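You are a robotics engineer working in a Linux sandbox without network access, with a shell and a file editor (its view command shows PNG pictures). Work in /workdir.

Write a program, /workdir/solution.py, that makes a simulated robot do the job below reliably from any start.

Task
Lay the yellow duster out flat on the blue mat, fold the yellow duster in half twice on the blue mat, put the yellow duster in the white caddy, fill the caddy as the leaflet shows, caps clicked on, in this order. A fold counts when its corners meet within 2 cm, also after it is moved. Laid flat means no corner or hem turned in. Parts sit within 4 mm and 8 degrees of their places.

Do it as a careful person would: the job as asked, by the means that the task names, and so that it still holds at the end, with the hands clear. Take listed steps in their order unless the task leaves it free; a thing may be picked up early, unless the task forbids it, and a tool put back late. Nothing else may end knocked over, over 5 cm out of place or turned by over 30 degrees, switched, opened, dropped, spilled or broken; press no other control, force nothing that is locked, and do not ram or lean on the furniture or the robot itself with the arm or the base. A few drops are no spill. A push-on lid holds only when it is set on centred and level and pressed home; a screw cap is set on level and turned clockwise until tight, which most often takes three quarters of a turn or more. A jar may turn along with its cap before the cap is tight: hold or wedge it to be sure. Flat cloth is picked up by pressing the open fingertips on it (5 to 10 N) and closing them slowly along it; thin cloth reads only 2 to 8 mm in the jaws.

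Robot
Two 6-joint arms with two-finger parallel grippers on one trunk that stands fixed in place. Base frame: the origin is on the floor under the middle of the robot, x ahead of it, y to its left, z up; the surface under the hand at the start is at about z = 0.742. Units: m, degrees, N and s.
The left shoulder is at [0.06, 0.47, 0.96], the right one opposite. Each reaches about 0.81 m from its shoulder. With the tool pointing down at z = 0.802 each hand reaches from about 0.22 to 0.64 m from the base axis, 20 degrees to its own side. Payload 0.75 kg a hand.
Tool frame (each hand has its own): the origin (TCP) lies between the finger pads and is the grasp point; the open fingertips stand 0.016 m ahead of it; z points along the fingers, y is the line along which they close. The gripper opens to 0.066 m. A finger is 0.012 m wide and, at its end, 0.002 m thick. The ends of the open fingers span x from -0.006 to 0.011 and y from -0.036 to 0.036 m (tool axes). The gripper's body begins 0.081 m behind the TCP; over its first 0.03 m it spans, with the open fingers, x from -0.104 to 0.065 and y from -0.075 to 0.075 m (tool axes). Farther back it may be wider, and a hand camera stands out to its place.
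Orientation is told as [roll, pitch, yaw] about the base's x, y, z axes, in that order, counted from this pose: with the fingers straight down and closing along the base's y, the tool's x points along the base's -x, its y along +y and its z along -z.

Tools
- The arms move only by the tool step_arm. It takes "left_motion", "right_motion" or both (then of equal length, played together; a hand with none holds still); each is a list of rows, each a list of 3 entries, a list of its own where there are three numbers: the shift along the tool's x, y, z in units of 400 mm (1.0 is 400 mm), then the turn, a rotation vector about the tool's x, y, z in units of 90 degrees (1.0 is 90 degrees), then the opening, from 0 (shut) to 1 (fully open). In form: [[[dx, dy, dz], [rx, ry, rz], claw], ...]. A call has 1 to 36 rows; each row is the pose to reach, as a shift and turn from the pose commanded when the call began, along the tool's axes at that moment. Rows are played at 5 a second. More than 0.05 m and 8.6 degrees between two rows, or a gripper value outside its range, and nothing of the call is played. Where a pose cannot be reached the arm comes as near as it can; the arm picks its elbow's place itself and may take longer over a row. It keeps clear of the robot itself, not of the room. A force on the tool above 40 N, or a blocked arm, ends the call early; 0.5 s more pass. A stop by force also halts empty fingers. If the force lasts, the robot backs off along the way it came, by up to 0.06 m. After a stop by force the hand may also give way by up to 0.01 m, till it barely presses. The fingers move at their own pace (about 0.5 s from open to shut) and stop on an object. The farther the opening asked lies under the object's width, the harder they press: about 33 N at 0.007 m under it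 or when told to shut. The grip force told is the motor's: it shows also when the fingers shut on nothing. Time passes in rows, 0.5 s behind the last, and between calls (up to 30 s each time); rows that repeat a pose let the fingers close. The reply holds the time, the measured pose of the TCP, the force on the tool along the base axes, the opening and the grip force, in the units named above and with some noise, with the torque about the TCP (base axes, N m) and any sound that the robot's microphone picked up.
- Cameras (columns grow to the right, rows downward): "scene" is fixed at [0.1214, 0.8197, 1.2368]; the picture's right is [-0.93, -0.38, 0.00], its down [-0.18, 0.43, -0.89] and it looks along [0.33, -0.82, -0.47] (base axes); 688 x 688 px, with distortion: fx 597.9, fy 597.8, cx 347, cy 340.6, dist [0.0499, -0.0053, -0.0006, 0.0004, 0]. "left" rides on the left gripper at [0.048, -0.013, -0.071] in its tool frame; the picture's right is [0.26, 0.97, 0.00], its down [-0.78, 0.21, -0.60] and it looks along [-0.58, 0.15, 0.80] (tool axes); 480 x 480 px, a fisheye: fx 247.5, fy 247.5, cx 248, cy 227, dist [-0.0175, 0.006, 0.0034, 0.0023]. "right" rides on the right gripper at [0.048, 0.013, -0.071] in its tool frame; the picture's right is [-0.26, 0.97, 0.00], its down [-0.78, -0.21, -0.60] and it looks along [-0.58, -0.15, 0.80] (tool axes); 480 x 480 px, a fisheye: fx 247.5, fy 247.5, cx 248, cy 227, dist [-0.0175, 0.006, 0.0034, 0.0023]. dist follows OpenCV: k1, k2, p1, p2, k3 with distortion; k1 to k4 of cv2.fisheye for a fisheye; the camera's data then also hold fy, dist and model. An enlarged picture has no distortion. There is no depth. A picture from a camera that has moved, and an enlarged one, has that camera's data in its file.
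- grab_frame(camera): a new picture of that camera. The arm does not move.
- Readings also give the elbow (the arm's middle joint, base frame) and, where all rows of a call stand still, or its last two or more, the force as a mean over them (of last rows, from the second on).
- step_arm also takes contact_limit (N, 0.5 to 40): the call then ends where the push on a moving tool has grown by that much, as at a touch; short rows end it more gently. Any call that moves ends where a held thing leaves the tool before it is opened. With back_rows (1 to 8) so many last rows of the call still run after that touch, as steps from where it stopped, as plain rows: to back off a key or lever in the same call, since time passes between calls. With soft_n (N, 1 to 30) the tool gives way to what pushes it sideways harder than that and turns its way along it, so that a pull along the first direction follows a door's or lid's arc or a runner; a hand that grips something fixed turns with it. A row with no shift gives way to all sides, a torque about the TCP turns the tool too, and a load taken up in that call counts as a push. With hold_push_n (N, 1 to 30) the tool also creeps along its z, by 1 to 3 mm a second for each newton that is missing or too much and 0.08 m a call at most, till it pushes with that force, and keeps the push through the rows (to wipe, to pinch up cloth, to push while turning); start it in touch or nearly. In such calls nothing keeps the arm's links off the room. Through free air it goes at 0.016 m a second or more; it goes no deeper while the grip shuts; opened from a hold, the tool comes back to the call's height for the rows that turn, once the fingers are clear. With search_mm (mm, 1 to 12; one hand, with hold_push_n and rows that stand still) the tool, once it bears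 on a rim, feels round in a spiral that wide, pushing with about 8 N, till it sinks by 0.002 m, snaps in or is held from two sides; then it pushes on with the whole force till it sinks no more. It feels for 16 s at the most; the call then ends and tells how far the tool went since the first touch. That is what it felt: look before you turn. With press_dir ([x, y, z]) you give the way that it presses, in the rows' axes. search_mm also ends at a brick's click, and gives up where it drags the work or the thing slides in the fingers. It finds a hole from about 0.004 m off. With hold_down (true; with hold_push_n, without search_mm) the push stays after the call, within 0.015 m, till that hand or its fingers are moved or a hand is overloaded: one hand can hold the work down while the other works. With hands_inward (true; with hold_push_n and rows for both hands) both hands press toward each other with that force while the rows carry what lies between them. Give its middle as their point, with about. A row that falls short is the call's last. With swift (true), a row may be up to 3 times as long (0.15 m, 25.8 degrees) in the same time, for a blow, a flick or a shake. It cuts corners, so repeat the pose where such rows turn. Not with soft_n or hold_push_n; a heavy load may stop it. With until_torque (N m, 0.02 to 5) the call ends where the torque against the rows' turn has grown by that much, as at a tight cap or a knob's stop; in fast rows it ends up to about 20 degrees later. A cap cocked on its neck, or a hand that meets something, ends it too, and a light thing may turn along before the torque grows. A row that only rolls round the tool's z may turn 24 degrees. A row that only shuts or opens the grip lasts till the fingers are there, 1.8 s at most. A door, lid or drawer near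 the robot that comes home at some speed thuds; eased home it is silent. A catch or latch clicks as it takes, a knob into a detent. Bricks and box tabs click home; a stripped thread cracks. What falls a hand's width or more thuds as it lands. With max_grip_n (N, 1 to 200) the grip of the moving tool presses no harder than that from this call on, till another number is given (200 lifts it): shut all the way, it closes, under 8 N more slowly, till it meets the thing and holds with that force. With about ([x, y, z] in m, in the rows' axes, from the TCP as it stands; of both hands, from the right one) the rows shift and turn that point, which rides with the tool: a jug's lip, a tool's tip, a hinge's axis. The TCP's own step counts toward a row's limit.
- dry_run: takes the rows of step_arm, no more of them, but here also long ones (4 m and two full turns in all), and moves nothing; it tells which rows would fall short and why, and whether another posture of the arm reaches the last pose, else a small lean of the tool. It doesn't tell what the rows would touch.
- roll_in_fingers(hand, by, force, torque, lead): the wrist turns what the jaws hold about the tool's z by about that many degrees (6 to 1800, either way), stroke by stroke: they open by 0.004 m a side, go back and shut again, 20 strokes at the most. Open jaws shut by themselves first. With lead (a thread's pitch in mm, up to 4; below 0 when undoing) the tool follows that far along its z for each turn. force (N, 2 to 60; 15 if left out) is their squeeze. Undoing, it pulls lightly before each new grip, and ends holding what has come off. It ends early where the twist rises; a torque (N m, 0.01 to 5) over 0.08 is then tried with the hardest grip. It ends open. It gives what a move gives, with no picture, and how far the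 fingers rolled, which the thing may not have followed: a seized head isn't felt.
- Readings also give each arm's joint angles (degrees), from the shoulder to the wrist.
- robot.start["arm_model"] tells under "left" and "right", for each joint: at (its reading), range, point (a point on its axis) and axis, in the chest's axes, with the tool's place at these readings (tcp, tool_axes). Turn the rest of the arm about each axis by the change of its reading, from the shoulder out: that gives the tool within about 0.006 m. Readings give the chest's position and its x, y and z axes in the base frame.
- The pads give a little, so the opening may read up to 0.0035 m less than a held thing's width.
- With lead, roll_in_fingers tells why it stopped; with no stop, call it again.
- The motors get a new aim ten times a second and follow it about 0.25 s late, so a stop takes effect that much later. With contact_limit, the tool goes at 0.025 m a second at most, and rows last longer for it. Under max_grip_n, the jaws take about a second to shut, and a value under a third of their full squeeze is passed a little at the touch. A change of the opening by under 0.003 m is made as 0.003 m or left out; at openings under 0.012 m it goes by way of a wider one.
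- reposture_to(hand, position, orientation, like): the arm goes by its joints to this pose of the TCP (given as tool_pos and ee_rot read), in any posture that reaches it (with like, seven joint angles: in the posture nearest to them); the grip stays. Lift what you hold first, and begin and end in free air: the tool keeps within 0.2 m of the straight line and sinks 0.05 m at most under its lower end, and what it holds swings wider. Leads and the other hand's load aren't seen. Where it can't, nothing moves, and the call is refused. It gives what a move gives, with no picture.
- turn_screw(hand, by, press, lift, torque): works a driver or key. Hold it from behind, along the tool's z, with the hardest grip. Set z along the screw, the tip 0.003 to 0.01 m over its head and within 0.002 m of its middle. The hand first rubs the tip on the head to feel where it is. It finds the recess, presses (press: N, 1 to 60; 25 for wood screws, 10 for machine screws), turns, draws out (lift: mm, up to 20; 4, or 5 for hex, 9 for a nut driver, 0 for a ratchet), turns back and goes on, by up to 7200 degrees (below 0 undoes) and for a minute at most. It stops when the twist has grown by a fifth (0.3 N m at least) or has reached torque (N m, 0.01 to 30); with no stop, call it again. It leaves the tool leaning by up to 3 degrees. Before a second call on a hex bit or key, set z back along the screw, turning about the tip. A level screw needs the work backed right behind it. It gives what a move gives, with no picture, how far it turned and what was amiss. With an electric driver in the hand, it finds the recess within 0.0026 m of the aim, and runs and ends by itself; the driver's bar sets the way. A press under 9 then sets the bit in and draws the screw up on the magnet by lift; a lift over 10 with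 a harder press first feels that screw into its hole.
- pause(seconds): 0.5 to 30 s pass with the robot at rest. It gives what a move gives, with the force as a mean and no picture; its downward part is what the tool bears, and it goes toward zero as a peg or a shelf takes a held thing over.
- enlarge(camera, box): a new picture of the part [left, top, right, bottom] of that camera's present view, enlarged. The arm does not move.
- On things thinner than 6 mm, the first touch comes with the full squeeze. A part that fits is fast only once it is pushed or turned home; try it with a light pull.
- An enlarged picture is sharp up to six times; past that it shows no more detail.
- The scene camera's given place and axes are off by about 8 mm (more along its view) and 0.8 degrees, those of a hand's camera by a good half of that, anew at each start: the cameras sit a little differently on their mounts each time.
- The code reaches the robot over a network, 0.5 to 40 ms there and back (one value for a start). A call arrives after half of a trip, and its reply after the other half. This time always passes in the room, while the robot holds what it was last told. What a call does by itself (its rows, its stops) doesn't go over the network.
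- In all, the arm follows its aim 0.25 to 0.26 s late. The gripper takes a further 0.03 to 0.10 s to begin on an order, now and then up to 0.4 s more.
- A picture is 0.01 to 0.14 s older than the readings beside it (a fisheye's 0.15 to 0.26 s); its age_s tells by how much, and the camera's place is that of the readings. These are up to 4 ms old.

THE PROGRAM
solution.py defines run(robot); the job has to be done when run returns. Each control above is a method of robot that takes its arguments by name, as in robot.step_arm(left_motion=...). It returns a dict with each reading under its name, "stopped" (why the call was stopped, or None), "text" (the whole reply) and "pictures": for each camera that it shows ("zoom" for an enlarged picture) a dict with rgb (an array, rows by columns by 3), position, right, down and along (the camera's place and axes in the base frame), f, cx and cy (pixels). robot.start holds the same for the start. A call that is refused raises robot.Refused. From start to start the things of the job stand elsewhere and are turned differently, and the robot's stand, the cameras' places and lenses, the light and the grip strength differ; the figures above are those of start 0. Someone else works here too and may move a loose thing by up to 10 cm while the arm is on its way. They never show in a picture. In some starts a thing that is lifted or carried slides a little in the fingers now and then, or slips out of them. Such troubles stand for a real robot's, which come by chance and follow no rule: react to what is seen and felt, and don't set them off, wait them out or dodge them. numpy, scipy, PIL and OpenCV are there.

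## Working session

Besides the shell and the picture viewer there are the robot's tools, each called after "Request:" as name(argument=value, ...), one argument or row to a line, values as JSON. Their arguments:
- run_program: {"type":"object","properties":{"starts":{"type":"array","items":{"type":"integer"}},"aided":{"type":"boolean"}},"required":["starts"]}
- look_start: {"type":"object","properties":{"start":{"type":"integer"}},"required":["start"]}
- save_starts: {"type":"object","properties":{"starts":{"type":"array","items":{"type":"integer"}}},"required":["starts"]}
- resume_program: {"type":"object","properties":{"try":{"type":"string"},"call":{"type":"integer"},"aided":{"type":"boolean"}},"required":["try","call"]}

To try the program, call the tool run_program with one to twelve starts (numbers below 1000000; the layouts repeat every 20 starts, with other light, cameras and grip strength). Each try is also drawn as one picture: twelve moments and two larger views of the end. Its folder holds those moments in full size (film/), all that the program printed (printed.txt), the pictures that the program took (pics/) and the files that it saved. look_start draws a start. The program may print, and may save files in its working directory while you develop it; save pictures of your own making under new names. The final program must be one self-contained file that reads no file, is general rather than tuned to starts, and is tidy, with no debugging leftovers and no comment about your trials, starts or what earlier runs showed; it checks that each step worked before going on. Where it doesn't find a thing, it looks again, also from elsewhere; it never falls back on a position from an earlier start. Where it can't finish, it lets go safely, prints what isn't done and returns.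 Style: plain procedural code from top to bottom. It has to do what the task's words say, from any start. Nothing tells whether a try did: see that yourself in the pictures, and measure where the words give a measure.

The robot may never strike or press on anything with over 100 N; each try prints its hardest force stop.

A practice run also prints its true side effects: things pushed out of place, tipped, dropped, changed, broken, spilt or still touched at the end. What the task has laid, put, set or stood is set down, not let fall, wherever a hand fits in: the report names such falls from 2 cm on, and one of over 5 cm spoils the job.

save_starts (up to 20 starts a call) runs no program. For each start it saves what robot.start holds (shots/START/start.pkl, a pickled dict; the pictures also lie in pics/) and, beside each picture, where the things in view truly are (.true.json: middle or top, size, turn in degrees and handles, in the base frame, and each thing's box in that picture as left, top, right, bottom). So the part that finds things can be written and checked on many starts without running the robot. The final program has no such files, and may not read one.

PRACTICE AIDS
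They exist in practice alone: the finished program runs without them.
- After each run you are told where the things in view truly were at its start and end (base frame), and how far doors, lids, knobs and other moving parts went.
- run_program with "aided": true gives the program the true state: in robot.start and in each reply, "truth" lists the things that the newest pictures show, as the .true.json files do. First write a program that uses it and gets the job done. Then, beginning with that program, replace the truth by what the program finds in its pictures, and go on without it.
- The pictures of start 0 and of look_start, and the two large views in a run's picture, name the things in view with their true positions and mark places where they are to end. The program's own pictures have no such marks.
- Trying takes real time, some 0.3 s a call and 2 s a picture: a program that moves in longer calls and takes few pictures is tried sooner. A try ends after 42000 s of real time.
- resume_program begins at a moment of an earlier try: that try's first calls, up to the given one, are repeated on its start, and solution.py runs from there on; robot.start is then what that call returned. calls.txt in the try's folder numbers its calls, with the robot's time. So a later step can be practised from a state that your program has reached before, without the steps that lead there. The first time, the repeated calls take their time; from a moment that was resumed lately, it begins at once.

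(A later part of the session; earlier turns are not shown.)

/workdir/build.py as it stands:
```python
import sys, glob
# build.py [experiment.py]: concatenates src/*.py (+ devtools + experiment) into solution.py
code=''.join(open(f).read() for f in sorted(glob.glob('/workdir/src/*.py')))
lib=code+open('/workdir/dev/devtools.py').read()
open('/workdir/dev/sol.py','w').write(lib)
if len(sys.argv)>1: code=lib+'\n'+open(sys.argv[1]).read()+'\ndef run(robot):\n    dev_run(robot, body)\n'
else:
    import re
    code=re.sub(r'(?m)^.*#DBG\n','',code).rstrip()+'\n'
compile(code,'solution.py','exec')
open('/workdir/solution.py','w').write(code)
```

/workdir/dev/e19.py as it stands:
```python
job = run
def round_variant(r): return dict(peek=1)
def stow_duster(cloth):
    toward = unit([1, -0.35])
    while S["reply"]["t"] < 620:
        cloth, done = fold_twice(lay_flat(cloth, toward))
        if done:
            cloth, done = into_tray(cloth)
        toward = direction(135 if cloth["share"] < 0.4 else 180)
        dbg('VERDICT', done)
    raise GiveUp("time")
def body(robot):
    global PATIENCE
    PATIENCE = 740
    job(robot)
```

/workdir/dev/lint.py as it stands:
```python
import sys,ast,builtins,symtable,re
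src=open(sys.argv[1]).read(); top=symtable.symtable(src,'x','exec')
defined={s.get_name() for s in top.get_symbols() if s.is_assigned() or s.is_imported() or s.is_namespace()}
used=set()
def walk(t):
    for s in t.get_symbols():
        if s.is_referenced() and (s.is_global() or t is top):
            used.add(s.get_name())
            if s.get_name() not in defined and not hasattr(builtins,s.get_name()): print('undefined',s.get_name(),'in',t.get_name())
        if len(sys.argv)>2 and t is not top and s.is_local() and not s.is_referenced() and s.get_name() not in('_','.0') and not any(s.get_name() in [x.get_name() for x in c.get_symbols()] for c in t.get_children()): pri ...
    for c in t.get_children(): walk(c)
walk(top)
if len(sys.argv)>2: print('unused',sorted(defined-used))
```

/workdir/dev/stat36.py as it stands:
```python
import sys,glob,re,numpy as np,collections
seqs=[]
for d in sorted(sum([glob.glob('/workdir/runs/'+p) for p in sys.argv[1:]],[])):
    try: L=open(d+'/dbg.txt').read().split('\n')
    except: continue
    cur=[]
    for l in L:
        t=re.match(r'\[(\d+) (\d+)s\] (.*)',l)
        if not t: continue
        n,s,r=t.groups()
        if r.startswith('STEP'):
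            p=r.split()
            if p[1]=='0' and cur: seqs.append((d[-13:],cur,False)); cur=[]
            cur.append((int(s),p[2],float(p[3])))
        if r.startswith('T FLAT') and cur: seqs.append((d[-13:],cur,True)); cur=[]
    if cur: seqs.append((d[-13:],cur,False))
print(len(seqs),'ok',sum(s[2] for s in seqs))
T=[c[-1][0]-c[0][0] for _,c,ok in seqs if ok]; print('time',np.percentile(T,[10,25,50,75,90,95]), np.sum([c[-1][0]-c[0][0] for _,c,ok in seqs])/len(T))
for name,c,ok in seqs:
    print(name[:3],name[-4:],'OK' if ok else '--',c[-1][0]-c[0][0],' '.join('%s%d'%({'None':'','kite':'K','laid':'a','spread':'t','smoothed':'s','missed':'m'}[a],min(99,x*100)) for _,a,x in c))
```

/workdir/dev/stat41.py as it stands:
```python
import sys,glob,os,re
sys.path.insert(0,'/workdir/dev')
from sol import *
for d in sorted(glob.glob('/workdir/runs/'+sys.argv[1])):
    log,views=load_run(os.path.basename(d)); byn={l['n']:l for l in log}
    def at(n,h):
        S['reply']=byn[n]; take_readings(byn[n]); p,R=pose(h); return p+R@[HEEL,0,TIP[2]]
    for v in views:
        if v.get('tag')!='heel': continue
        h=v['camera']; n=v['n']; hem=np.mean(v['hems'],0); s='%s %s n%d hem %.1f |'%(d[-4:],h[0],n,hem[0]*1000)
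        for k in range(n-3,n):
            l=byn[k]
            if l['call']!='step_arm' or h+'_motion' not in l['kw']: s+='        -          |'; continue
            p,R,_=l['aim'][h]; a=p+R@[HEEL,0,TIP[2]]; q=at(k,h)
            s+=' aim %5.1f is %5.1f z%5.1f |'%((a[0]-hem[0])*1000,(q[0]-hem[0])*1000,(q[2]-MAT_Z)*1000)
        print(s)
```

```bash
cd /workdir; python3 build.py dev/e19.py && python3 dev/lint.py solution.py; cp -r src dev/src_063
```

```text
(no output)
```

Request:
run_program(
  starts=[5601,5602,5605,5612,5618,5621,5622,5625,5632,5638,5603,5609],
  aided=true,
)

```text
start 5601: the program ran to its end; ended at 688 s after 454 calls; force stops 0; side effects: none; picture: runs/063_start5601/film.png
truly, at the start (base frame, m): yellow duster middle [0.426, 0.451, 0.761], its own corners [[0.469, 0.486, 0.741], [0.521, 0.429, 0.743], [0.393, 0.472, 0.794], [0.363, 0.538, 0.742]], 19% lying open; blue mat top [0.566, 0.11, 0.742], turned -90.0 degrees; white caddy top [0.519, -0.225, 0.745], turned -90.0 degrees; screen mist bottle middle [0.572, 0.397, 0.79], turned 58.0 degrees; swab tube middle [0.649, 0.429, 0.781], turned -156.0 degrees; lens brush middle [0.647, 0.492, 0.783], turned -173.0 degrees; air blower middle [0.758, 0.528, 0.797], turned -164.0 degrees; bottle cap middle [0.671, 0.367, 0.755], turned 152.0 degrees; tube cap middle [0.742, 0.429, 0.747], turned -61.0 degrees; white caddy middle [0.556, -0.225, 0.755], turned -90.0 degrees
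truly, at the end (base frame, m): yellow duster middle [0.443, 0.078, 0.746], its own corners [[0.36, -0.058, 0.743], [0.366, -0.07, 0.75], [0.366, 0.217, 0.754], [0.366, 0.223, 0.744]], 49% lying open; blue mat top [0.566, 0.11, 0.742], turned -90.0 degrees; white caddy top [0.528, -0.228, 0.745], turned -89.0 degrees; screen mist bottle middle [0.572, 0.397, 0.79], turned 58.0 degrees; swab tube middle [0.649, 0.429, 0.781], turned -156.0 degrees; lens brush middle [0.647, 0.492, 0.783], turned -173.0 degrees; air blower middle [0.758, 0.528, 0.797], turned -164.0 degrees; bottle cap middle [0.671, 0.367, 0.755], turned 152.0 degrees; tube cap middle [0.742, 0.429, 0.747], turned -61.0 degrees; green plug middle [0.412, -0.42, 0.745], turned -90.0 degrees; orange plug middle [0.414, -0.465, 0.744], turned -90.0 degrees; yellow plug middle [0.414, -0.51, 0.745], turned -90.0 degrees; green lead middle [0.546, -0.421, 0.742]; orange lead middle [0.546, -0.465, 0.742]; yellow lead middle [0.546, -0.51, 0.742]; white caddy middle [0.565, -0.228, 0.755], turned -89.0 degrees
Stopped: time. Not in place: duster, bottle, tube, brush, blower, bottle cap, tube cap.

start 5602: the program ran to its end; ended at 854 s after 591 calls; force stops 0; side effects: none; picture: runs/063_start5602/film.png
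truly, at the start (base frame, m): yellow duster middle [0.333, 0.437, 0.762], its own corners [[0.374, 0.48, 0.741], [0.429, 0.407, 0.744], [0.313, 0.464, 0.794], [0.295, 0.524, 0.741]], 19% lying open; blue mat top [0.466, 0.11, 0.742], turned -90.0 degrees; white caddy top [0.419, -0.225, 0.745], turned -90.0 degrees; screen mist bottle middle [0.646, 0.475, 0.79], turned 6.0 degrees; swab tube middle [0.575, 0.372, 0.781], turned 16.0 degrees; lens brush middle [0.633, 0.334, 0.783], turned 28.0 degrees; air blower middle [0.488, 0.477, 0.797], turned 88.0 degrees; bottle cap middle [0.544, 0.458, 0.755], turned -107.0 degrees; tube cap middle [0.505, 0.374, 0.747], turned -125.0 degrees; white caddy middle [0.456, -0.225, 0.755], turned -90.0 degrees
truly, at the end (base frame, m): yellow duster middle [0.398, -0.208, 0.75], its own corners [[0.316, -0.162, 0.761], [0.316, -0.151, 0.769], [0.315, -0.15, 0.773], [0.313, -0.16, 0.771]], 26% lying open; blue mat top [0.466, 0.11, 0.742], turned -90.0 degrees; white caddy top [0.419, -0.225, 0.745], turned -90.0 degrees; screen mist bottle middle [0.646, 0.475, 0.79], turned 6.0 degrees; swab tube middle [0.575, 0.372, 0.781], turned 16.0 degrees; lens brush middle [0.633, 0.334, 0.783], turned 28.0 degrees; air blower middle [0.488, 0.477, 0.797], turned 88.0 degrees; bottle cap middle [0.544, 0.458, 0.755], turned -107.0 degrees; tube cap middle [0.505, 0.374, 0.747], turned -125.0 degrees; green plug middle [0.312, -0.42, 0.745], turned -90.0 degrees; orange plug middle [0.314, -0.465, 0.744], turned -90.0 degrees; yellow plug middle [0.314, -0.51, 0.745], turned -90.0 degrees; green lead middle [0.446, -0.421, 0.742]; orange lead middle [0.446, -0.465, 0.742]; yellow lead middle [0.446, -0.51, 0.742]; white caddy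 middle [0.456, -0.225, 0.755], turned -90.0 degrees
Stopped: time. Not in place: duster, bottle, tube, brush, blower, bottle cap, tube cap.

start 5605: the program ran to its end; ended at 763 s after 492 calls; force stops 0; side effects: none; picture: runs/063_start5605/film.png
truly, at the start (base frame, m): yellow duster middle [0.328, 0.459, 0.761], its own corners [[0.379, 0.502, 0.741], [0.421, 0.413, 0.741], [0.307, 0.471, 0.794], [0.296, 0.557, 0.741]], 21% lying open; blue mat top [0.466, 0.11, 0.742], turned -90.0 degrees; white caddy top [0.419, -0.225, 0.745], turned -90.0 degrees; screen mist bottle middle [0.716, 0.377, 0.79], turned 71.0 degrees; swab tube middle [0.51, 0.458, 0.781], turned 168.0 degrees; lens brush middle [0.666, 0.54, 0.783], turned -177.0 degrees; air blower middle [0.586, 0.384, 0.797], turned 1.0 degrees; bottle cap middle [0.57, 0.474, 0.755], turned -104.0 degrees; tube cap middle [0.454, 0.386, 0.747], turned -93.0 degrees; white caddy middle [0.456, -0.225, 0.755], turned -90.0 degrees
truly, at the end (base frame, m): yellow duster middle [0.515, 0.078, 0.748], its own corners [[0.395, -0.103, 0.743], [0.551, -0.014, 0.755], [0.609, 0.261, 0.754], [0.389, 0.189, 0.743]], 69% lying open; blue mat top [0.466, 0.11, 0.742], turned -90.0 degrees; white caddy top [0.419, -0.225, 0.745], turned -90.0 degrees; screen mist bottle middle [0.716, 0.377, 0.79], turned 71.0 degrees; swab tube middle [0.51, 0.458, 0.781], turned 168.0 degrees; lens brush middle [0.666, 0.54, 0.783], turned -177.0 degrees; air blower middle [0.586, 0.384, 0.797], turned 1.0 degrees; bottle cap middle [0.57, 0.474, 0.755], turned -104.0 degrees; tube cap middle [0.454, 0.386, 0.747], turned -93.0 degrees; green plug middle [0.312, -0.42, 0.745], turned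 -90.0 degrees; orange plug middle [0.314, -0.465, 0.744], turned -90.0 degrees; yellow plug middle [0.314, -0.51, 0.745], turned -90.0 degrees; green lead middle [0.446, -0.421, 0.742]; orange lead middle [0.446, -0.465, 0.742]; yellow lead middle [0.446, -0.51, 0.742]; white caddy middle [0.456, -0.225, 0.755], turned -90.0 degrees
Stopped: the duster does not lie flat. Not in place: duster, bottle, tube, brush, blower, bottle cap, tube cap.

start 5612: the program ran to its end; ended at 751 s after 491 calls; force stops 0; side effects: none; picture: runs/063_start5612/film.png
truly, at the start (base frame, m): yellow duster middle [0.324, 0.448, 0.757], its own corners [[0.375, 0.491, 0.741], [0.434, 0.437, 0.741], [0.258, 0.448, 0.741], [0.286, 0.546, 0.741]], 26% lying open; blue mat top [0.466, 0.11, 0.742], turned -90.0 degrees; white caddy top [0.419, -0.225, 0.745], turned -90.0 degrees; screen mist bottle middle [0.476, 0.442, 0.79], turned -44.0 degrees; swab tube middle [0.631, 0.5, 0.781], turned 171.0 degrees; lens brush middle [0.702, 0.44, 0.783], turned -3.0 degrees; air blower middle [0.565, 0.443, 0.797], turned -157.0 degrees; bottle cap middle [0.733, 0.329, 0.755], turned 178.0 degrees; tube cap middle [0.553, 0.359, 0.747], turned -178.0 degrees; white caddy middle [0.456, -0.225, 0.755], turned -90.0 degrees
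truly, at the end (base frame, m): yellow duster middle [0.472, 0.107, 0.746], its own corners [[0.579, 0.25, 0.753], [0.316, 0.248, 0.744], [0.322, -0.048, 0.756], [0.612, -0.034, 0.748]], 88% lying open; blue mat top [0.466, 0.11, 0.742], turned -90.0 degrees; white caddy top [0.419, -0.225, 0.745], turned -90.0 degrees; screen mist bottle middle [0.476, 0.442, 0.79], turned -44.0 degrees; swab tube middle [0.631, 0.5, 0.781], turned 171.0 degrees; lens brush middle [0.702, 0.44, 0.783], turned -3.0 degrees; air blower middle [0.565, 0.443, 0.797], turned -157.0 degrees; bottle cap middle [0.733, 0.329, 0.755], turned 178.0 degrees; tube cap middle [0.553, 0.359, 0.747], turned -178.0 degrees; green plug middle [0.312, -0.42, 0.745], turned -90.0 degrees; orange plug middle [0.314, -0.465, 0.744], turned -90.0 degrees; yellow plug middle [0.314, -0.51, 0.745], turned -90.0 degrees; green lead middle [0.446, -0.421, 0.742]; orange lead middle [0.446, -0.465, 0.742]; yellow lead middle [0.446, -0.51, 0.742]; white caddy middle [0.456, -0.225, 0.755], turned -90.0 degrees
Stopped: the duster does not lie flat. Not in place: duster, bottle, tube, brush, blower, bottle cap, tube cap.

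start 5618: the program ran to its end; ended at 756 s after 509 calls; force stops 0; side effects: none; picture: runs/063_start5618/film.png
truly, at the start (base frame, m): yellow duster middle [0.383, 0.427, 0.762], its own corners [[0.428, 0.474, 0.741], [0.484, 0.411, 0.749], [0.354, 0.445, 0.794], [0.36, 0.485, 0.741]], 19% lying open; blue mat top [0.516, 0.06, 0.742], turned -90.0 degrees; white caddy top [0.469, -0.275, 0.745], turned -90.0 degrees; screen mist bottle middle [0.712, 0.445, 0.79], turned -162.0 degrees; swab tube middle [0.558, 0.332, 0.781], turned 174.0 degrees; lens brush middle [0.601, 0.416, 0.783], turned 165.0 degrees; air blower middle [0.519, 0.178, 0.799], turned 40.0 degrees; bottle cap middle [0.625, 0.319, 0.755], turned -180.0 degrees; tube cap middle [0.758, 0.378, 0.747], turned 131.0 degrees; white caddy middle [0.506, -0.275, 0.755], turned -90.0 degrees
truly, at the end (base frame, m): yellow duster middle [0.445, -0.071, 0.756], its own corners [[0.395, 0.068, 0.746], [0.588, -0.076, 0.755], [0.394, -0.107, 0.743], [0.304, -0.022, 0.743]], 51% lying open; blue mat top [0.516, 0.06, 0.742], turned -90.0 degrees; white caddy top [0.469, -0.275, 0.745], turned -90.0 degrees; screen mist bottle middle [0.712, 0.445, 0.79], turned -162.0 degrees; swab tube middle [0.558, 0.332, 0.781], turned 174.0 degrees; lens brush middle [0.601, 0.416, 0.783], turned 165.0 degrees; air blower middle [0.531, 0.466, 0.797], turned 74.0 degrees; bottle cap middle [0.625, 0.319, 0.755], turned -180.0 degrees; tube cap middle [0.758, 0.378, 0.747], turned 131.0 degrees; green plug middle [0.362, -0.47, 0.745], turned -90.0 degrees; orange plug middle [0.364, -0.515, 0.744], turned -90.0 degrees; yellow plug middle [0.364, -0.56, 0.745], turned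 -90.0 degrees; green lead middle [0.496, -0.471, 0.742]; orange lead middle [0.496, -0.515, 0.742]; white caddy middle [0.506, -0.275, 0.755], turned -90.0 degrees; yellow lead middle [0.496, -0.56, 0.742]
Stopped: the duster does not lie flat. Not in place: duster, bottle, tube, brush, blower, bottle cap, tube cap.

start 5621: the program ran to its end; ended at 815 s after 543 calls; force stops 0; side effects: none; picture: runs/063_start5621/film.png
truly, at the start (base frame, m): yellow duster middle [0.426, 0.451, 0.761], its own corners [[0.469, 0.486, 0.741], [0.521, 0.429, 0.743], [0.393, 0.472, 0.794], [0.363, 0.538, 0.742]], 19% lying open; blue mat top [0.566, 0.11, 0.742], turned -90.0 degrees; white caddy top [0.519, -0.225, 0.745], turned -90.0 degrees; screen mist bottle middle [0.572, 0.397, 0.79], turned 58.0 degrees; swab tube middle [0.649, 0.429, 0.781], turned -156.0 degrees; lens brush middle [0.647, 0.492, 0.783], turned -173.0 degrees; air blower middle [0.758, 0.528, 0.797], turned -164.0 degrees; bottle cap middle [0.671, 0.367, 0.755], turned 152.0 degrees; tube cap middle [0.742, 0.429, 0.747], turned -61.0 degrees
truly, at the end (base frame, m): yellow duster middle [0.452, 0.076, 0.748], its own corners [[0.386, 0.209, 0.749], [0.379, 0.213, 0.743], [0.365, -0.051, 0.745], [0.384, -0.065, 0.746]], 44% lying open; blue mat top [0.566, 0.11, 0.742], turned -90.0 degrees; white caddy top [0.519, -0.224, 0.745], turned -90.0 degrees; screen mist bottle middle [0.572, 0.397, 0.79], turned 58.0 degrees; swab tube middle [0.649, 0.429, 0.781], turned -156.0 degrees; lens brush middle [0.647, 0.492, 0.783], turned -173.0 degrees; air blower middle [0.758, 0.528, 0.797], turned -164.0 degrees; bottle cap middle [0.671, 0.367, 0.755], turned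 152.0 degrees; tube cap middle [0.742, 0.429, 0.747], turned -61.0 degrees; green plug middle [0.412, -0.42, 0.745], turned -90.0 degrees; orange plug middle [0.414, -0.465, 0.744], turned -90.0 degrees; yellow plug middle [0.414, -0.51, 0.745], turned -90.0 degrees; green lead middle [0.546, -0.421, 0.742]; orange lead middle [0.546, -0.465, 0.742]; yellow lead middle [0.546, -0.51, 0.742]; white caddy middle [0.556, -0.225, 0.755], turned -90.0 degrees
Stopped: time. Not in place: duster, bottle, tube, brush, blower, bottle cap, tube cap.

start 5622: the program ran to its end; ended at 769 s after 503 calls; force stops 0; side effects: none; picture: runs/063_start5622/film.png
truly, at the start (base frame, m): yellow duster middle [0.333, 0.437, 0.762], its own corners [[0.374, 0.48, 0.741], [0.429, 0.407, 0.744], [0.313, 0.464, 0.794], [0.295, 0.524, 0.741]], 19% lying open; blue mat top [0.466, 0.11, 0.742], turned -90.0 degrees; white caddy top [0.419, -0.225, 0.745], turned -90.0 degrees; screen mist bottle middle [0.646, 0.475, 0.79], turned 6.0 degrees; swab tube middle [0.575, 0.372, 0.781], turned 16.0 degrees; lens brush middle [0.633, 0.334, 0.783], turned 28.0 degrees; air blower middle [0.488, 0.477, 0.797], turned 88.0 degrees; bottle cap middle [0.544, 0.458, 0.755], turned -107.0 degrees; tube cap middle [0.505, 0.374, 0.747], turned -125.0 degrees; white caddy middle [0.456, -0.225, 0.755], turned -90.0 degrees
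truly, at the end (base frame, m): yellow duster middle [0.447, 0.109, 0.744], its own corners [[0.298, 0.258, 0.76], [0.598, 0.268, 0.743], [0.606, -0.048, 0.745], [0.296, -0.048, 0.746]], 97% lying open; blue mat top [0.466, 0.11, 0.742], turned -90.0 degrees; white caddy top [0.419, -0.225, 0.745], turned -90.0 degrees; screen mist bottle middle [0.646, 0.475, 0.79], turned 6.0 degrees; swab tube middle [0.575, 0.372, 0.781], turned 16.0 degrees; lens brush middle [0.633, 0.334, 0.783], turned 28.0 degrees; air blower middle [0.488, 0.477, 0.797], turned 88.0 degrees; bottle cap middle [0.544, 0.458, 0.755], turned -107.0 degrees; tube cap middle [0.505, 0.374, 0.747], turned -125.0 degrees; green plug middle [0.312, -0.42, 0.745], turned -90.0 degrees; orange plug middle [0.314, -0.465, 0.744], turned -90.0 degrees; yellow plug middle [0.314, -0.51, 0.745], turned -90.0 degrees; green lead middle [0.446, -0.421, 0.742]; orange lead middle [0.446, -0.465, 0.742]; yellow lead middle [0.446, -0.51, 0.742]; white caddy middle [0.456, -0.225, 0.755], turned -90.0 degrees
Stopped: the duster does not lie flat. Not in place: duster, bottle, tube, brush, blower, bottle cap, tube cap.

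start 5625: the program ran to its end; ended at 720 s after 484 calls; force stops 0; side effects: none; picture: runs/063_start5625/film.png
truly, at the start (base frame, m): yellow duster middle [0.328, 0.459, 0.761], its own corners [[0.379, 0.502, 0.741], [0.421, 0.413, 0.741], [0.307, 0.471, 0.794], [0.296, 0.557, 0.741]], 21% lying open; blue mat top [0.466, 0.11, 0.742], turned -90.0 degrees; white caddy top [0.419, -0.225, 0.745], turned -90.0 degrees; screen mist bottle middle [0.716, 0.377, 0.79], turned 71.0 degrees; swab tube middle [0.51, 0.458, 0.781], turned 168.0 degrees; lens brush middle [0.666, 0.54, 0.783], turned -177.0 degrees; air blower middle [0.586, 0.384, 0.797], turned 1.0 degrees; bottle cap middle [0.57, 0.474, 0.755], turned -104.0 degrees; tube cap middle [0.454, 0.386, 0.747], turned -93.0 degrees; white caddy middle [0.456, -0.225, 0.755], turned -90.0 degrees
truly, at the end (base frame, m): yellow duster middle [0.378, 0.065, 0.749], its own corners [[0.289, 0.13, 0.745], [0.292, 0.132, 0.76], [0.313, 0.134, 0.758], [0.322, 0.145, 0.755]], 26% lying open; blue mat top [0.466, 0.11, 0.742], turned -90.0 degrees; white caddy top [0.419, -0.225, 0.745], turned -90.0 degrees; screen mist bottle middle [0.716, 0.377, 0.79], turned 71.0 degrees; swab tube middle [0.51, 0.458, 0.781], turned 168.0 degrees; lens brush middle [0.666, 0.54, 0.783], turned -177.0 degrees; air blower middle [0.586, 0.384, 0.797], turned 1.0 degrees; bottle cap middle [0.57, 0.474, 0.755], turned -104.0 degrees; tube cap middle [0.454, 0.386, 0.747], turned -93.0 degrees; green plug middle [0.312, -0.42, 0.745], turned -90.0 degrees; orange plug middle [0.314, -0.465, 0.744], turned -90.0 degrees; yellow plug middle [0.314, -0.51, 0.745], turned -90.0 degrees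; green lead middle [0.446, -0.421, 0.742]; orange lead middle [0.446, -0.465, 0.742]; yellow lead middle [0.446, -0.51, 0.742]; white caddy middle [0.456, -0.225, 0.755], turned -90.0 degrees
Stopped: time. Not in place: duster, bottle, tube, brush, blower, bottle cap, tube cap.

start 5632: the program ran to its end; ended at 710 s after 473 calls; force stops 0; side effects: none; picture: runs/063_start5632/film.png
truly, at the start (base frame, m): yellow duster middle [0.324, 0.448, 0.757], its own corners [[0.375, 0.491, 0.741], [0.434, 0.437, 0.741], [0.258, 0.448, 0.741], [0.286, 0.546, 0.741]], 26% lying open; blue mat top [0.466, 0.11, 0.742], turned -90.0 degrees; white caddy top [0.419, -0.225, 0.745], turned -90.0 degrees; screen mist bottle middle [0.476, 0.442, 0.79], turned -44.0 degrees; swab tube middle [0.631, 0.5, 0.781], turned 171.0 degrees; lens brush middle [0.702, 0.44, 0.783], turned -3.0 degrees; air blower middle [0.565, 0.443, 0.797], turned -157.0 degrees; bottle cap middle [0.733, 0.329, 0.755], turned 178.0 degrees; tube cap middle [0.553, 0.359, 0.747], turned -178.0 degrees; white caddy middle [0.456, -0.225, 0.755], turned -90.0 degrees
truly, at the end (base frame, m): yellow duster middle [0.382, 0.079, 0.746], its own corners [[0.296, -0.057, 0.744], [0.308, 0.228, 0.745], [0.302, 0.213, 0.749], [0.3, -0.068, 0.743]], 50% lying open; blue mat top [0.466, 0.11, 0.742], turned -90.0 degrees; white caddy top [0.419, -0.225, 0.745], turned -90.0 degrees; screen mist bottle middle [0.476, 0.442, 0.79], turned -44.0 degrees; swab tube middle [0.631, 0.5, 0.781], turned 171.0 degrees; lens brush middle [0.702, 0.44, 0.783], turned -3.0 degrees; air blower middle [0.565, 0.443, 0.797], turned -157.0 degrees; bottle cap middle [0.733,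 0.329, 0.755], turned 178.0 degrees; tube cap middle [0.553, 0.359, 0.747], turned -178.0 degrees; green plug middle [0.312, -0.42, 0.745], turned -90.0 degrees; orange plug middle [0.314, -0.465, 0.744], turned -90.0 degrees; yellow plug middle [0.314, -0.51, 0.745], turned -90.0 degrees; green lead middle [0.446, -0.421, 0.742]; orange lead middle [0.446, -0.465, 0.742]; yellow lead middle [0.446, -0.51, 0.742]; white caddy middle [0.456, -0.225, 0.755], turned -90.0 degrees
Stopped: time. Not in place: duster, bottle, tube, brush, blower, bottle cap, tube cap.

start 5638: the program ran to its end; ended at 800 s after 536 calls; force stops 0; side effects: none; picture: runs/063_start5638/film.png
truly, at the start (base frame, m): yellow duster middle [0.383, 0.427, 0.762], its own corners [[0.428, 0.474, 0.741], [0.484, 0.411, 0.749], [0.354, 0.445, 0.794], [0.36, 0.485, 0.741]], 19% lying open; blue mat top [0.516, 0.06, 0.742], turned -90.0 degrees; white caddy top [0.469, -0.275, 0.745], turned -90.0 degrees; screen mist bottle middle [0.712, 0.445, 0.79], turned -162.0 degrees; swab tube middle [0.558, 0.332, 0.781], turned 174.0 degrees; lens brush middle [0.601, 0.416, 0.783], turned 165.0 degrees; air blower middle [0.519, 0.178, 0.799], turned 40.0 degrees; bottle cap middle [0.625, 0.319, 0.755], turned -180.0 degrees; tube cap middle [0.758, 0.378, 0.747], turned 131.0 degrees
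truly, at the end (base frame, m): yellow duster middle [0.395, 0.058, 0.746], its own corners [[0.309, 0.127, 0.745], [0.33, 0.137, 0.748], [0.337, 0.137, 0.753], [0.309, 0.123, 0.743]], 27% lying open; blue mat top [0.516, 0.06, 0.742], turned -90.0 degrees; white caddy top [0.469, -0.275, 0.745], turned -90.0 degrees; screen mist bottle middle [0.712, 0.445, 0.79], turned -162.0 degrees; swab tube middle [0.558, 0.332, 0.781], turned 174.0 degrees; lens brush middle [0.601, 0.416, 0.783], turned 165.0 degrees; air blower middle [0.467, 0.369, 0.797], turned 59.0 degrees; bottle cap middle [0.625, 0.319, 0.755], turned -180.0 degrees; tube cap middle [0.758, 0.378, 0.747], turned 131.0 degrees; green plug middle [0.362, -0.47, 0.745], turned -90.0 degrees; orange plug middle [0.364, -0.515, 0.744], turned -90.0 degrees; yellow plug middle [0.364, -0.56, 0.745], turned -90.0 degrees; green lead middle [0.496, -0.471, 0.742]; orange lead middle [0.496, -0.515, 0.742]; white caddy middle [0.506, -0.275, 0.755], turned -90.0 degrees; yellow lead middle [0.496, -0.56, 0.742]
Stopped: time. Not in place: duster, bottle, tube, brush, blower, bottle cap, tube cap.

start 5603: the program ran to its end; ended at 664 s after 444 calls; force stops 0; side effects: none; picture: runs/063_start5603/film.png
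truly, at the start (base frame, m): yellow duster middle [0.422, 0.28, 0.762], its own corners [[0.469, 0.311, 0.741], [0.525, 0.252, 0.741], [0.407, 0.3, 0.795], [0.402, 0.372, 0.741]], 20% lying open; blue mat top [0.566, -0.04, 0.742], turned -90.0 degrees; white caddy top [0.519, -0.375, 0.745], turned -90.0 degrees; screen mist bottle middle [0.756, 0.314, 0.79], turned -126.0 degrees; swab tube middle [0.642, 0.286, 0.781], turned -137.0 degrees; lens brush middle [0.555, 0.211, 0.783], turned -132.0 degrees; air blower middle [0.572, 0.415, 0.797], turned -18.0 degrees; bottle cap middle [0.634, 0.339, 0.755], turned -23.0 degrees; tube cap middle [0.559, 0.297, 0.747], turned -67.0 degrees; white caddy middle [0.556, -0.375, 0.755], turned -90.0 degrees
truly, at the end (base frame, m): yellow duster middle [0.45, -0.038, 0.748], its own corners [[0.367, 0.029, 0.747], [0.375, 0.045, 0.747], [0.379, 0.039, 0.744], [0.417, 0.029, 0.743]], 26% lying open; blue mat top [0.566, -0.04, 0.742], turned -90.0 degrees; white caddy top [0.519, -0.375, 0.745], turned -90.0 degrees; screen mist bottle middle [0.756, 0.314, 0.79], turned -126.0 degrees; swab tube middle [0.642, 0.286, 0.781], turned -137.0 degrees; lens brush middle [0.555, 0.211, 0.783], turned -132.0 degrees; air blower middle [0.572, 0.415, 0.797], turned -18.0 degrees; bottle cap middle [0.634, 0.339, 0.755], turned -23.0 degrees; tube cap middle [0.559, 0.297, 0.747], turned -67.0 degrees; green plug middle [0.412, -0.57, 0.745], turned -90.0 degrees; white caddy middle [0.556, -0.375, 0.755], turned -90.0 degrees; orange plug middle [0.414, -0.615, 0.744], turned -90.0 degrees; yellow plug middle [0.414, -0.66, 0.745], turned -90.0 degrees; green lead middle [0.546, -0.571, 0.742]; orange lead middle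 [0.546, -0.615, 0.742]
Stopped: time. Not in place: duster, bottle, tube, brush, blower, bottle cap, tube cap.

start 5609: the program ran to its end; ended at 821 s after 538 calls; force stops 0; side effects: none; picture: runs/063_start5609/film.png
truly, at the start (base frame, m): yellow duster middle [0.384, 0.365, 0.762], its own corners [[0.45, 0.443, 0.742], [0.481, 0.326, 0.741], [0.329, 0.384, 0.778], [0.327, 0.454, 0.741]], 21% lying open; blue mat top [0.516, 0.01, 0.742], turned -90.0 degrees; white caddy top [0.469, -0.325, 0.745], turned -90.0 degrees; screen mist bottle middle [0.621, 0.29, 0.79], turned 157.0 degrees; swab tube middle [0.716, 0.288, 0.781], turned 123.0 degrees; lens brush middle [0.511, 0.352, 0.783], turned 109.0 degrees; air blower middle [0.696, 0.416, 0.797], turned 129.0 degrees; bottle cap middle [0.605, 0.409, 0.755], turned 113.0 degrees; tube cap middle [0.543, 0.305, 0.747], turned -71.0 degrees; white caddy middle [0.506, -0.325, 0.755], turned -90.0 degrees
truly, at the end (base frame, m): yellow duster middle [0.399, -0.03, 0.747], its own corners [[0.338, 0.042, 0.743], [0.332, 0.053, 0.753], [0.318, 0.048, 0.743], [0.331, 0.048, 0.743]], 26% lying open; blue mat top [0.516, 0.01, 0.742], turned -90.0 degrees; white caddy top [0.469, -0.325, 0.745], turned -90.0 degrees; screen mist bottle middle [0.621, 0.29, 0.79], turned 157.0 degrees; swab tube middle [0.716, 0.288, 0.781], turned 123.0 degrees; lens brush middle [0.511, 0.352, 0.783], turned 109.0 degrees; air blower middle [0.696, 0.416, 0.797], turned 129.0 degrees; bottle cap middle [0.605, 0.409, 0.755], turned 113.0 degrees; tube cap middle [0.543, 0.305, 0.747], turned -71.0 degrees; green plug middle [0.362, -0.52, 0.745], turned -90.0 degrees; orange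 plug middle [0.364, -0.565, 0.744], turned -90.0 degrees; white caddy middle [0.506, -0.325, 0.755], turned -90.0 degrees; green lead middle [0.496, -0.521, 0.742]; yellow plug middle [0.364, -0.61, 0.745], turned -90.0 degrees; orange lead middle [0.496, -0.565, 0.742]; yellow lead middle [0.496, -0.61, 0.742]
Stopped: time. Not in place: duster, bottle, tube, brush, blower, bottle cap, tube cap.
```

```bash
cd /workdir; python3 dev/stat19.py '063_*' | cut -c1-250; python3 dev/stat36.py '063_*'; python3 dev/stat41.py '063_*' | cut -c1-20,75-130 | awk '{print}' | head -80
```

```text
5601
   r0 1 F@235 0.99 | F 27,0 25,1 [182,324] | A 4,-5 -1,-6 [165,326] b6 w4.2 w7.3 w7.3/4.2 | F2 7,-9 9,1 12,2 z10 =15 [178,164] | E2 7,-9 9,2 12,3 z8 =15 -> False@344
   r1 1 F@604 0.97 | F 29,-3 26,-1 [182,323] | A 4,-3 3,-8 [165,324] b11 b8 w2.2 | F2 6,-12 5,281 5,275 z11 =293 -> False@686 END=293  wall 4618
5602
   r0 1 F@214 1.0 | F 28,13 43,10 [181,330] | A 2,-5 14,3 [162,322] b5 b9 w2.3 | F2 2,-8 -10,281 3,285 z9 =293 -> False@295
   r1 1 F@492 0.98 | F 27,2 29,-3 [180,323] | A 2,-4 2,-8 [162,324] b5 b9 w2.6 w9.5 w9.5/2.6 | F2 7,0 -5,275 11,281 z11 =281 -> False@565
   r2 1 F@672 0.97 | F 29,2 31,0 [181,321] | A 2,-6 0,-11 [161,327] b3 b10 b5 b9 w2.9 w1.7 w10/2.8 | F2 5,-8 1,0 0,-11 z7 =11 [164,165] | E2 5,-8 1,1 0,-10 z6 =11 [167,168] | NT 5,-8 1,0 0,-10 z6 =10 [166,167] | NT 5,-8 1,0 0,-11 z7 =11 [166,166] | T
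5603
   r0 1 F@399 0.99 | F 58,-11 31,-13 [188,328] | A 6,-6 2,-7 [163,325] b9 w0.7 | F2 6,-6 4,305 8,302 z7 =311 -> False@474
   r1 1 F@562 0.99 | F 36,-1 32,-6 [177,325] | A 1,-5 -1,-8 [162,330] b2 b8 w3.6 w7.9 w3.6/7.9 | F2 38,-10 -4,6 -9,-8 z8 =47 [171,161] | E2 38,-10 -4,6 -12,-10 z4 =50 -> False@662 END=50  wall 4465
5605
   r0 1 F@182 1.0 | F 37,7 29,-1 [182,325] | A 3,-7 -3,-8 [161,326] b1 b9 w2.5 w8.3 w8.3/2.5 | F2 15,-11 3,270 4,255 z11 =281 -> False@267
   r1 1 F@390 1.0 | F 29,5 47,4 [178,321] | A 3,-5 1,-7 [162,323] b9 w3.6 w10.1 w10.1/3.6 | F2 3,-5 1,6 3,2 z11 =15 [163,162] | E2 3,-5 1,6 3,3 z9 =13 [165,165] | TY 0,-5 1,3 8,4 z11 =16 [159,161] -> True@513 END=422  wall 5049
5609
   r0 1 F@712 0.99 | F 47,-4 45,-4 [179,324] | A 10,-9 -2,-7 [161,327] b10 w3.1 w0 w3.1/6.6 | F2 7,-7 -13,0 3,3 z13 =21 [173,163] | E2 7,-7 -13,0 2,5 z10 =21 -> False@818 END=21  wall 5310
5612
   r0 1 F@334 0.99 | F 30,8 44,7 [179,329] | A 3,-5 0,-8 [161,322] b4 b13 b9 w3.2 w8 w8/3.2 | F2 6,-5 13,5 16,6 z13 =20 [168,161] | E2 6,-5 13,5 15,7 z9 =17 -> False@443 END=408  wall 4856
5618
   r0 1 F@210 0.99 | F 38,19 56,10 [190,326] | A 3,-10 -8,-12 [161,327] b44 b33 b1 b26 w0 | F2 -39,-9 -12,314 -61,299 z40 =324 -> False@324
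   r1 1 F@496 0.98 | F 58,-14 28,-10 [187,327] | A 5,-5 -2,-5 [163,323] b8 w3.3 w6.3 w2/3.3 | F2 2,-1 19,7 25,12 z13 =29 [178,162] | E2 2,-1 19,7 25,12 z13 =29 -> False@583 END=289  wall 5281
5621
   r0 1 F@467 0.96 | F 29,-7 29,-6 [182,324] | A -1,-6 -1,-9 [165,324] b5 b10 b5 b8 w2.5 w9.3 w9.3/2.5 | F2 20,-18 5,256 17,264 z6 =282 -> False@552
   r1 1 F@726 0.95 | F 25,-2 28,-2 [182,321] | A 2,-7 -2,-7 [164,325] b2 b9 w2.9 w1.7 w13.9/2.9 | F2 19,-14 14,264 21,260 z6 =278 -> False@812 END=278  wall 5205
5622
   r0 1 F@334 1.0 | F 33,6 31,-1 [178,324] | A 0,-1 -5,-7 [162,326] b0 b5 b7 w3.8 w1.8 w9.8/3.8 | F2 3,-5 19,15 24,11 z15 =30 [175,164] | E2 3,-5 19,15 24,11 z15 =30 -> False@440 END=437  wall 5151
5625
   r0 1 F@614 0.97 | F 31,-6 26,3 [182,321] | A 3,-2 2,-7 [163,320] b10 b7 w3.7 w0 w8.5/3.7 | F2 -3,-2 21,2 30,13 z15 =37 [181,162] -> False@718 END=37  wall 4661
5632
   r0 1 F@258 1.0 | F 62,-19 26,-17 [192,333] | A -1,-6 -1,-7 [162,324] b4 b7 w3.7 w8.5 w8.5/3.7 | F2 14,-4 6,9 10,11 z7 =17 [172,162] | E2 14,-4 6,9 10,10 z6 =16 -> False@369
   r1 1 F@634 1.0 | F 30,1 30,1 [179,322] | A 1,-6 0,-9 [161,325] b2 b9 w2.2 | F2 4,-11 11,285 5,270 z6 =296 -> False@707 END=296  wall 4942
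5638
   r0 1 F@207 0.98 | F 44,-8 28,-8 [180,325] | A 4,-7 -3,-8 [165,325] b5 b7 w2.3 | F2 3,-4 11,285 15,287 z8 =291 -> False@285
   r1 1 F@435 0.98 | F 28,0 30,1 [179,323] | A 3,-2 3,-5 [162,324] b7 w3 w7.4 w7.4/3 | F2 10,-1 20,3 34,8 z11 =36 [183,163] -> False@508
   r2 1 F@711 0.99 | F 32,-6 30,-4 [180,323] | A -2,-7 -2,-6 [162,324] b4 b7 w4.1 w9.2 w9.2/3.9 | F2 0,-4 21,10 28,10 z10 =32 [179,164] -> False@798 END=32  wall 5640
26 ok 22
time [124.6  150.5  195.   283.75 415.3  564.5 ] 290.90909090909093
063 5601 OK 193 19 K32 a55 a78 a83 a80 t99 s99
063 5601 OK 260 29 K30 a62 a36 K25 K25 K25 K25 K35 K35 a84 t98 s99 s99
063 5602 OK 170 18 K39 a49 a79 a90 t99 s99
063 5602 OK 197 49 a83 t97 s99 s99 s99 t98 s99
063 5602 OK 107 46 a75 a90 t97 s99
063 5603 OK 355 19 K36 a60 a75 t92 t96 s99 s99 s99 t96 s99 s99 s99
063 5603 OK 88 51 a83 t98 s99
063 5605 OK 139 21 K40 a47 a86 t97 s99
063 5605 OK 123 46 a81 t98 s99 s99
063 5605 -- 247 26 K29 a40 a40 a40 a40 38 K35 a37 a38 a57 a73
063 5609 OK 669 20 K35 a51 a78 a79 t97 s99 s99 s99 t96 s99 s99 s99 t98 s99 s99 s99 a83 t90 s90 s91 t88 a90 s99
063 5612 OK 290 25 K40 a45 a78 t93 s95 s97 s97 t91 s99
063 5612 -- 305 25 K27 a39 a40 a40 a39 a76 t88 t91 s93 t92 s89
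063 5618 OK 152 18 K37 a54 a82 t97 s99
063 5618 OK 172 55 K41 a60 a77 t96 s99 s99
063 5618 -- 170 27 K29 a38 a28 K29 a46 a52
063 5621 OK 422 19 K39 a50 a86 t99 s99 s99 s99 t95 s99 s99 s99 t87 a88 t99 s99 s99
063 5621 OK 174 47 a62 a91 s92 s93 t99 s99
063 5622 OK 291 19 K40 a60 a86 t97 s99 s99 s99 m96 s99 s99
063 5622 -- 326 27 K38 a51 a51 a68 a72 a71 a83 a81 a78 a79 t98
063 5625 OK 572 21 K35 a43 a75 a74 a89 t94 s99 s99 s99 t93 s97 s98 s96 t93 s94 s97 s98 a89 t97 s99
063 5632 OK 212 26 K29 a56 a82 m47 a80 t98 s99
063 5632 OK 265 26 K32 a37 a42 K39 a39 a87 m85 a80 t99 s99
063 5638 OK 148 19 K35 a40 a78 t96 s99
063 5638 OK 150 49 a84 m82 a76 t97 s99
063 5638 OK 203 28 K28 a58 a68 a85 t97 s98 s99
5601 r n203 hem 371.m   2.4 is   4.0 z -1.0 |
5601 r n206 hem 372.m   4.6 is   6.6 z -1.0 |
5601 r n437 hem 365.is   4.9 z -1.1 |
5601 r n441 hem 366.6.6 | aim   3.7 is   5.0 z -1.4 |
5601 r n445 hem 366.7.2 | aim   5.6 is   7.5 z -1.1 |
5602 r n191 hem 301.m   7.6 is   8.1 z  2.2 |
5602 r n375 hem 300.m   6.8 is   6.2 z  2.3 |
5602 r n519 hem 300.m   8.7 is   8.5 z  2.3 |
5603 l n299 hem 351.is   5.9 z  2.5 |
5603 l n303 hem 351.9.6 | aim   6.6 is   7.5 z  2.3 |
5603 l n418 hem 358.is   7.2 z  2.4 |
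5605 r n171 hem 303.m   9.0 is   9.2 z  3.4 |
5605 r n303 hem 301.m   8.4 is  10.0 z  3.3 |
5609 l n508 hem 310.is   7.1 z  1.5 |
5612 r n276 hem 299.m   6.0 is   6.2 z  0.6 |
5618 r n218 hem 234.is  20.0 z -7.6 |
5618 r n221 hem 227.m  20.4 is  20.0 z-10.3 |
5618 r n224 hem 222.m  20.2 is  20.0 z-11.8 |
5618 r n228 hem 219.7.5 | aim  18.9 is  20.0 z-10.0 |
5618 r n389 hem 308.is  -2.5 z -3.6 |
5618 r n392 hem 304.m   6.8 is   7.7 z -2.3 |
5621 r n352 hem 366.m   3.6 is   3.6 z -0.6 |
5621 r n355 hem 366.m   5.8 is   7.2 z -0.7 |
5621 r n524 hem 374.m   1.6 is   2.6 z -0.6 |
5621 r n527 hem 373.m   5.5 is   6.7 z -0.5 |
5622 r n290 hem 302.m   8.1 is   9.0 z  1.9 |
5625 r n464 hem 298.m   9.2 is   7.4 z  2.9 |
5632 r n224 hem 292.m   5.9 is   7.0 z  0.8 |
5632 r n464 hem 302.m   6.2 is   9.0 z  1.0 |
5638 r n186 hem 314.is  -1.4 z -1.9 |
5638 r n190 hem 312.9.6 | aim   7.7 is   8.4 z -0.8 |
5638 r n330 hem 315.m   2.9 is   3.9 z -0.9 |
5638 r n334 hem 315.9.7 | aim   5.4 is   6.7 z -0.8 |
5638 r n515 hem 312.m   2.0 is   3.5 z -0.9 |
5638 r n519 hem 312.7.6 | aim   5.0 is   6.4 z -1.0 |
```

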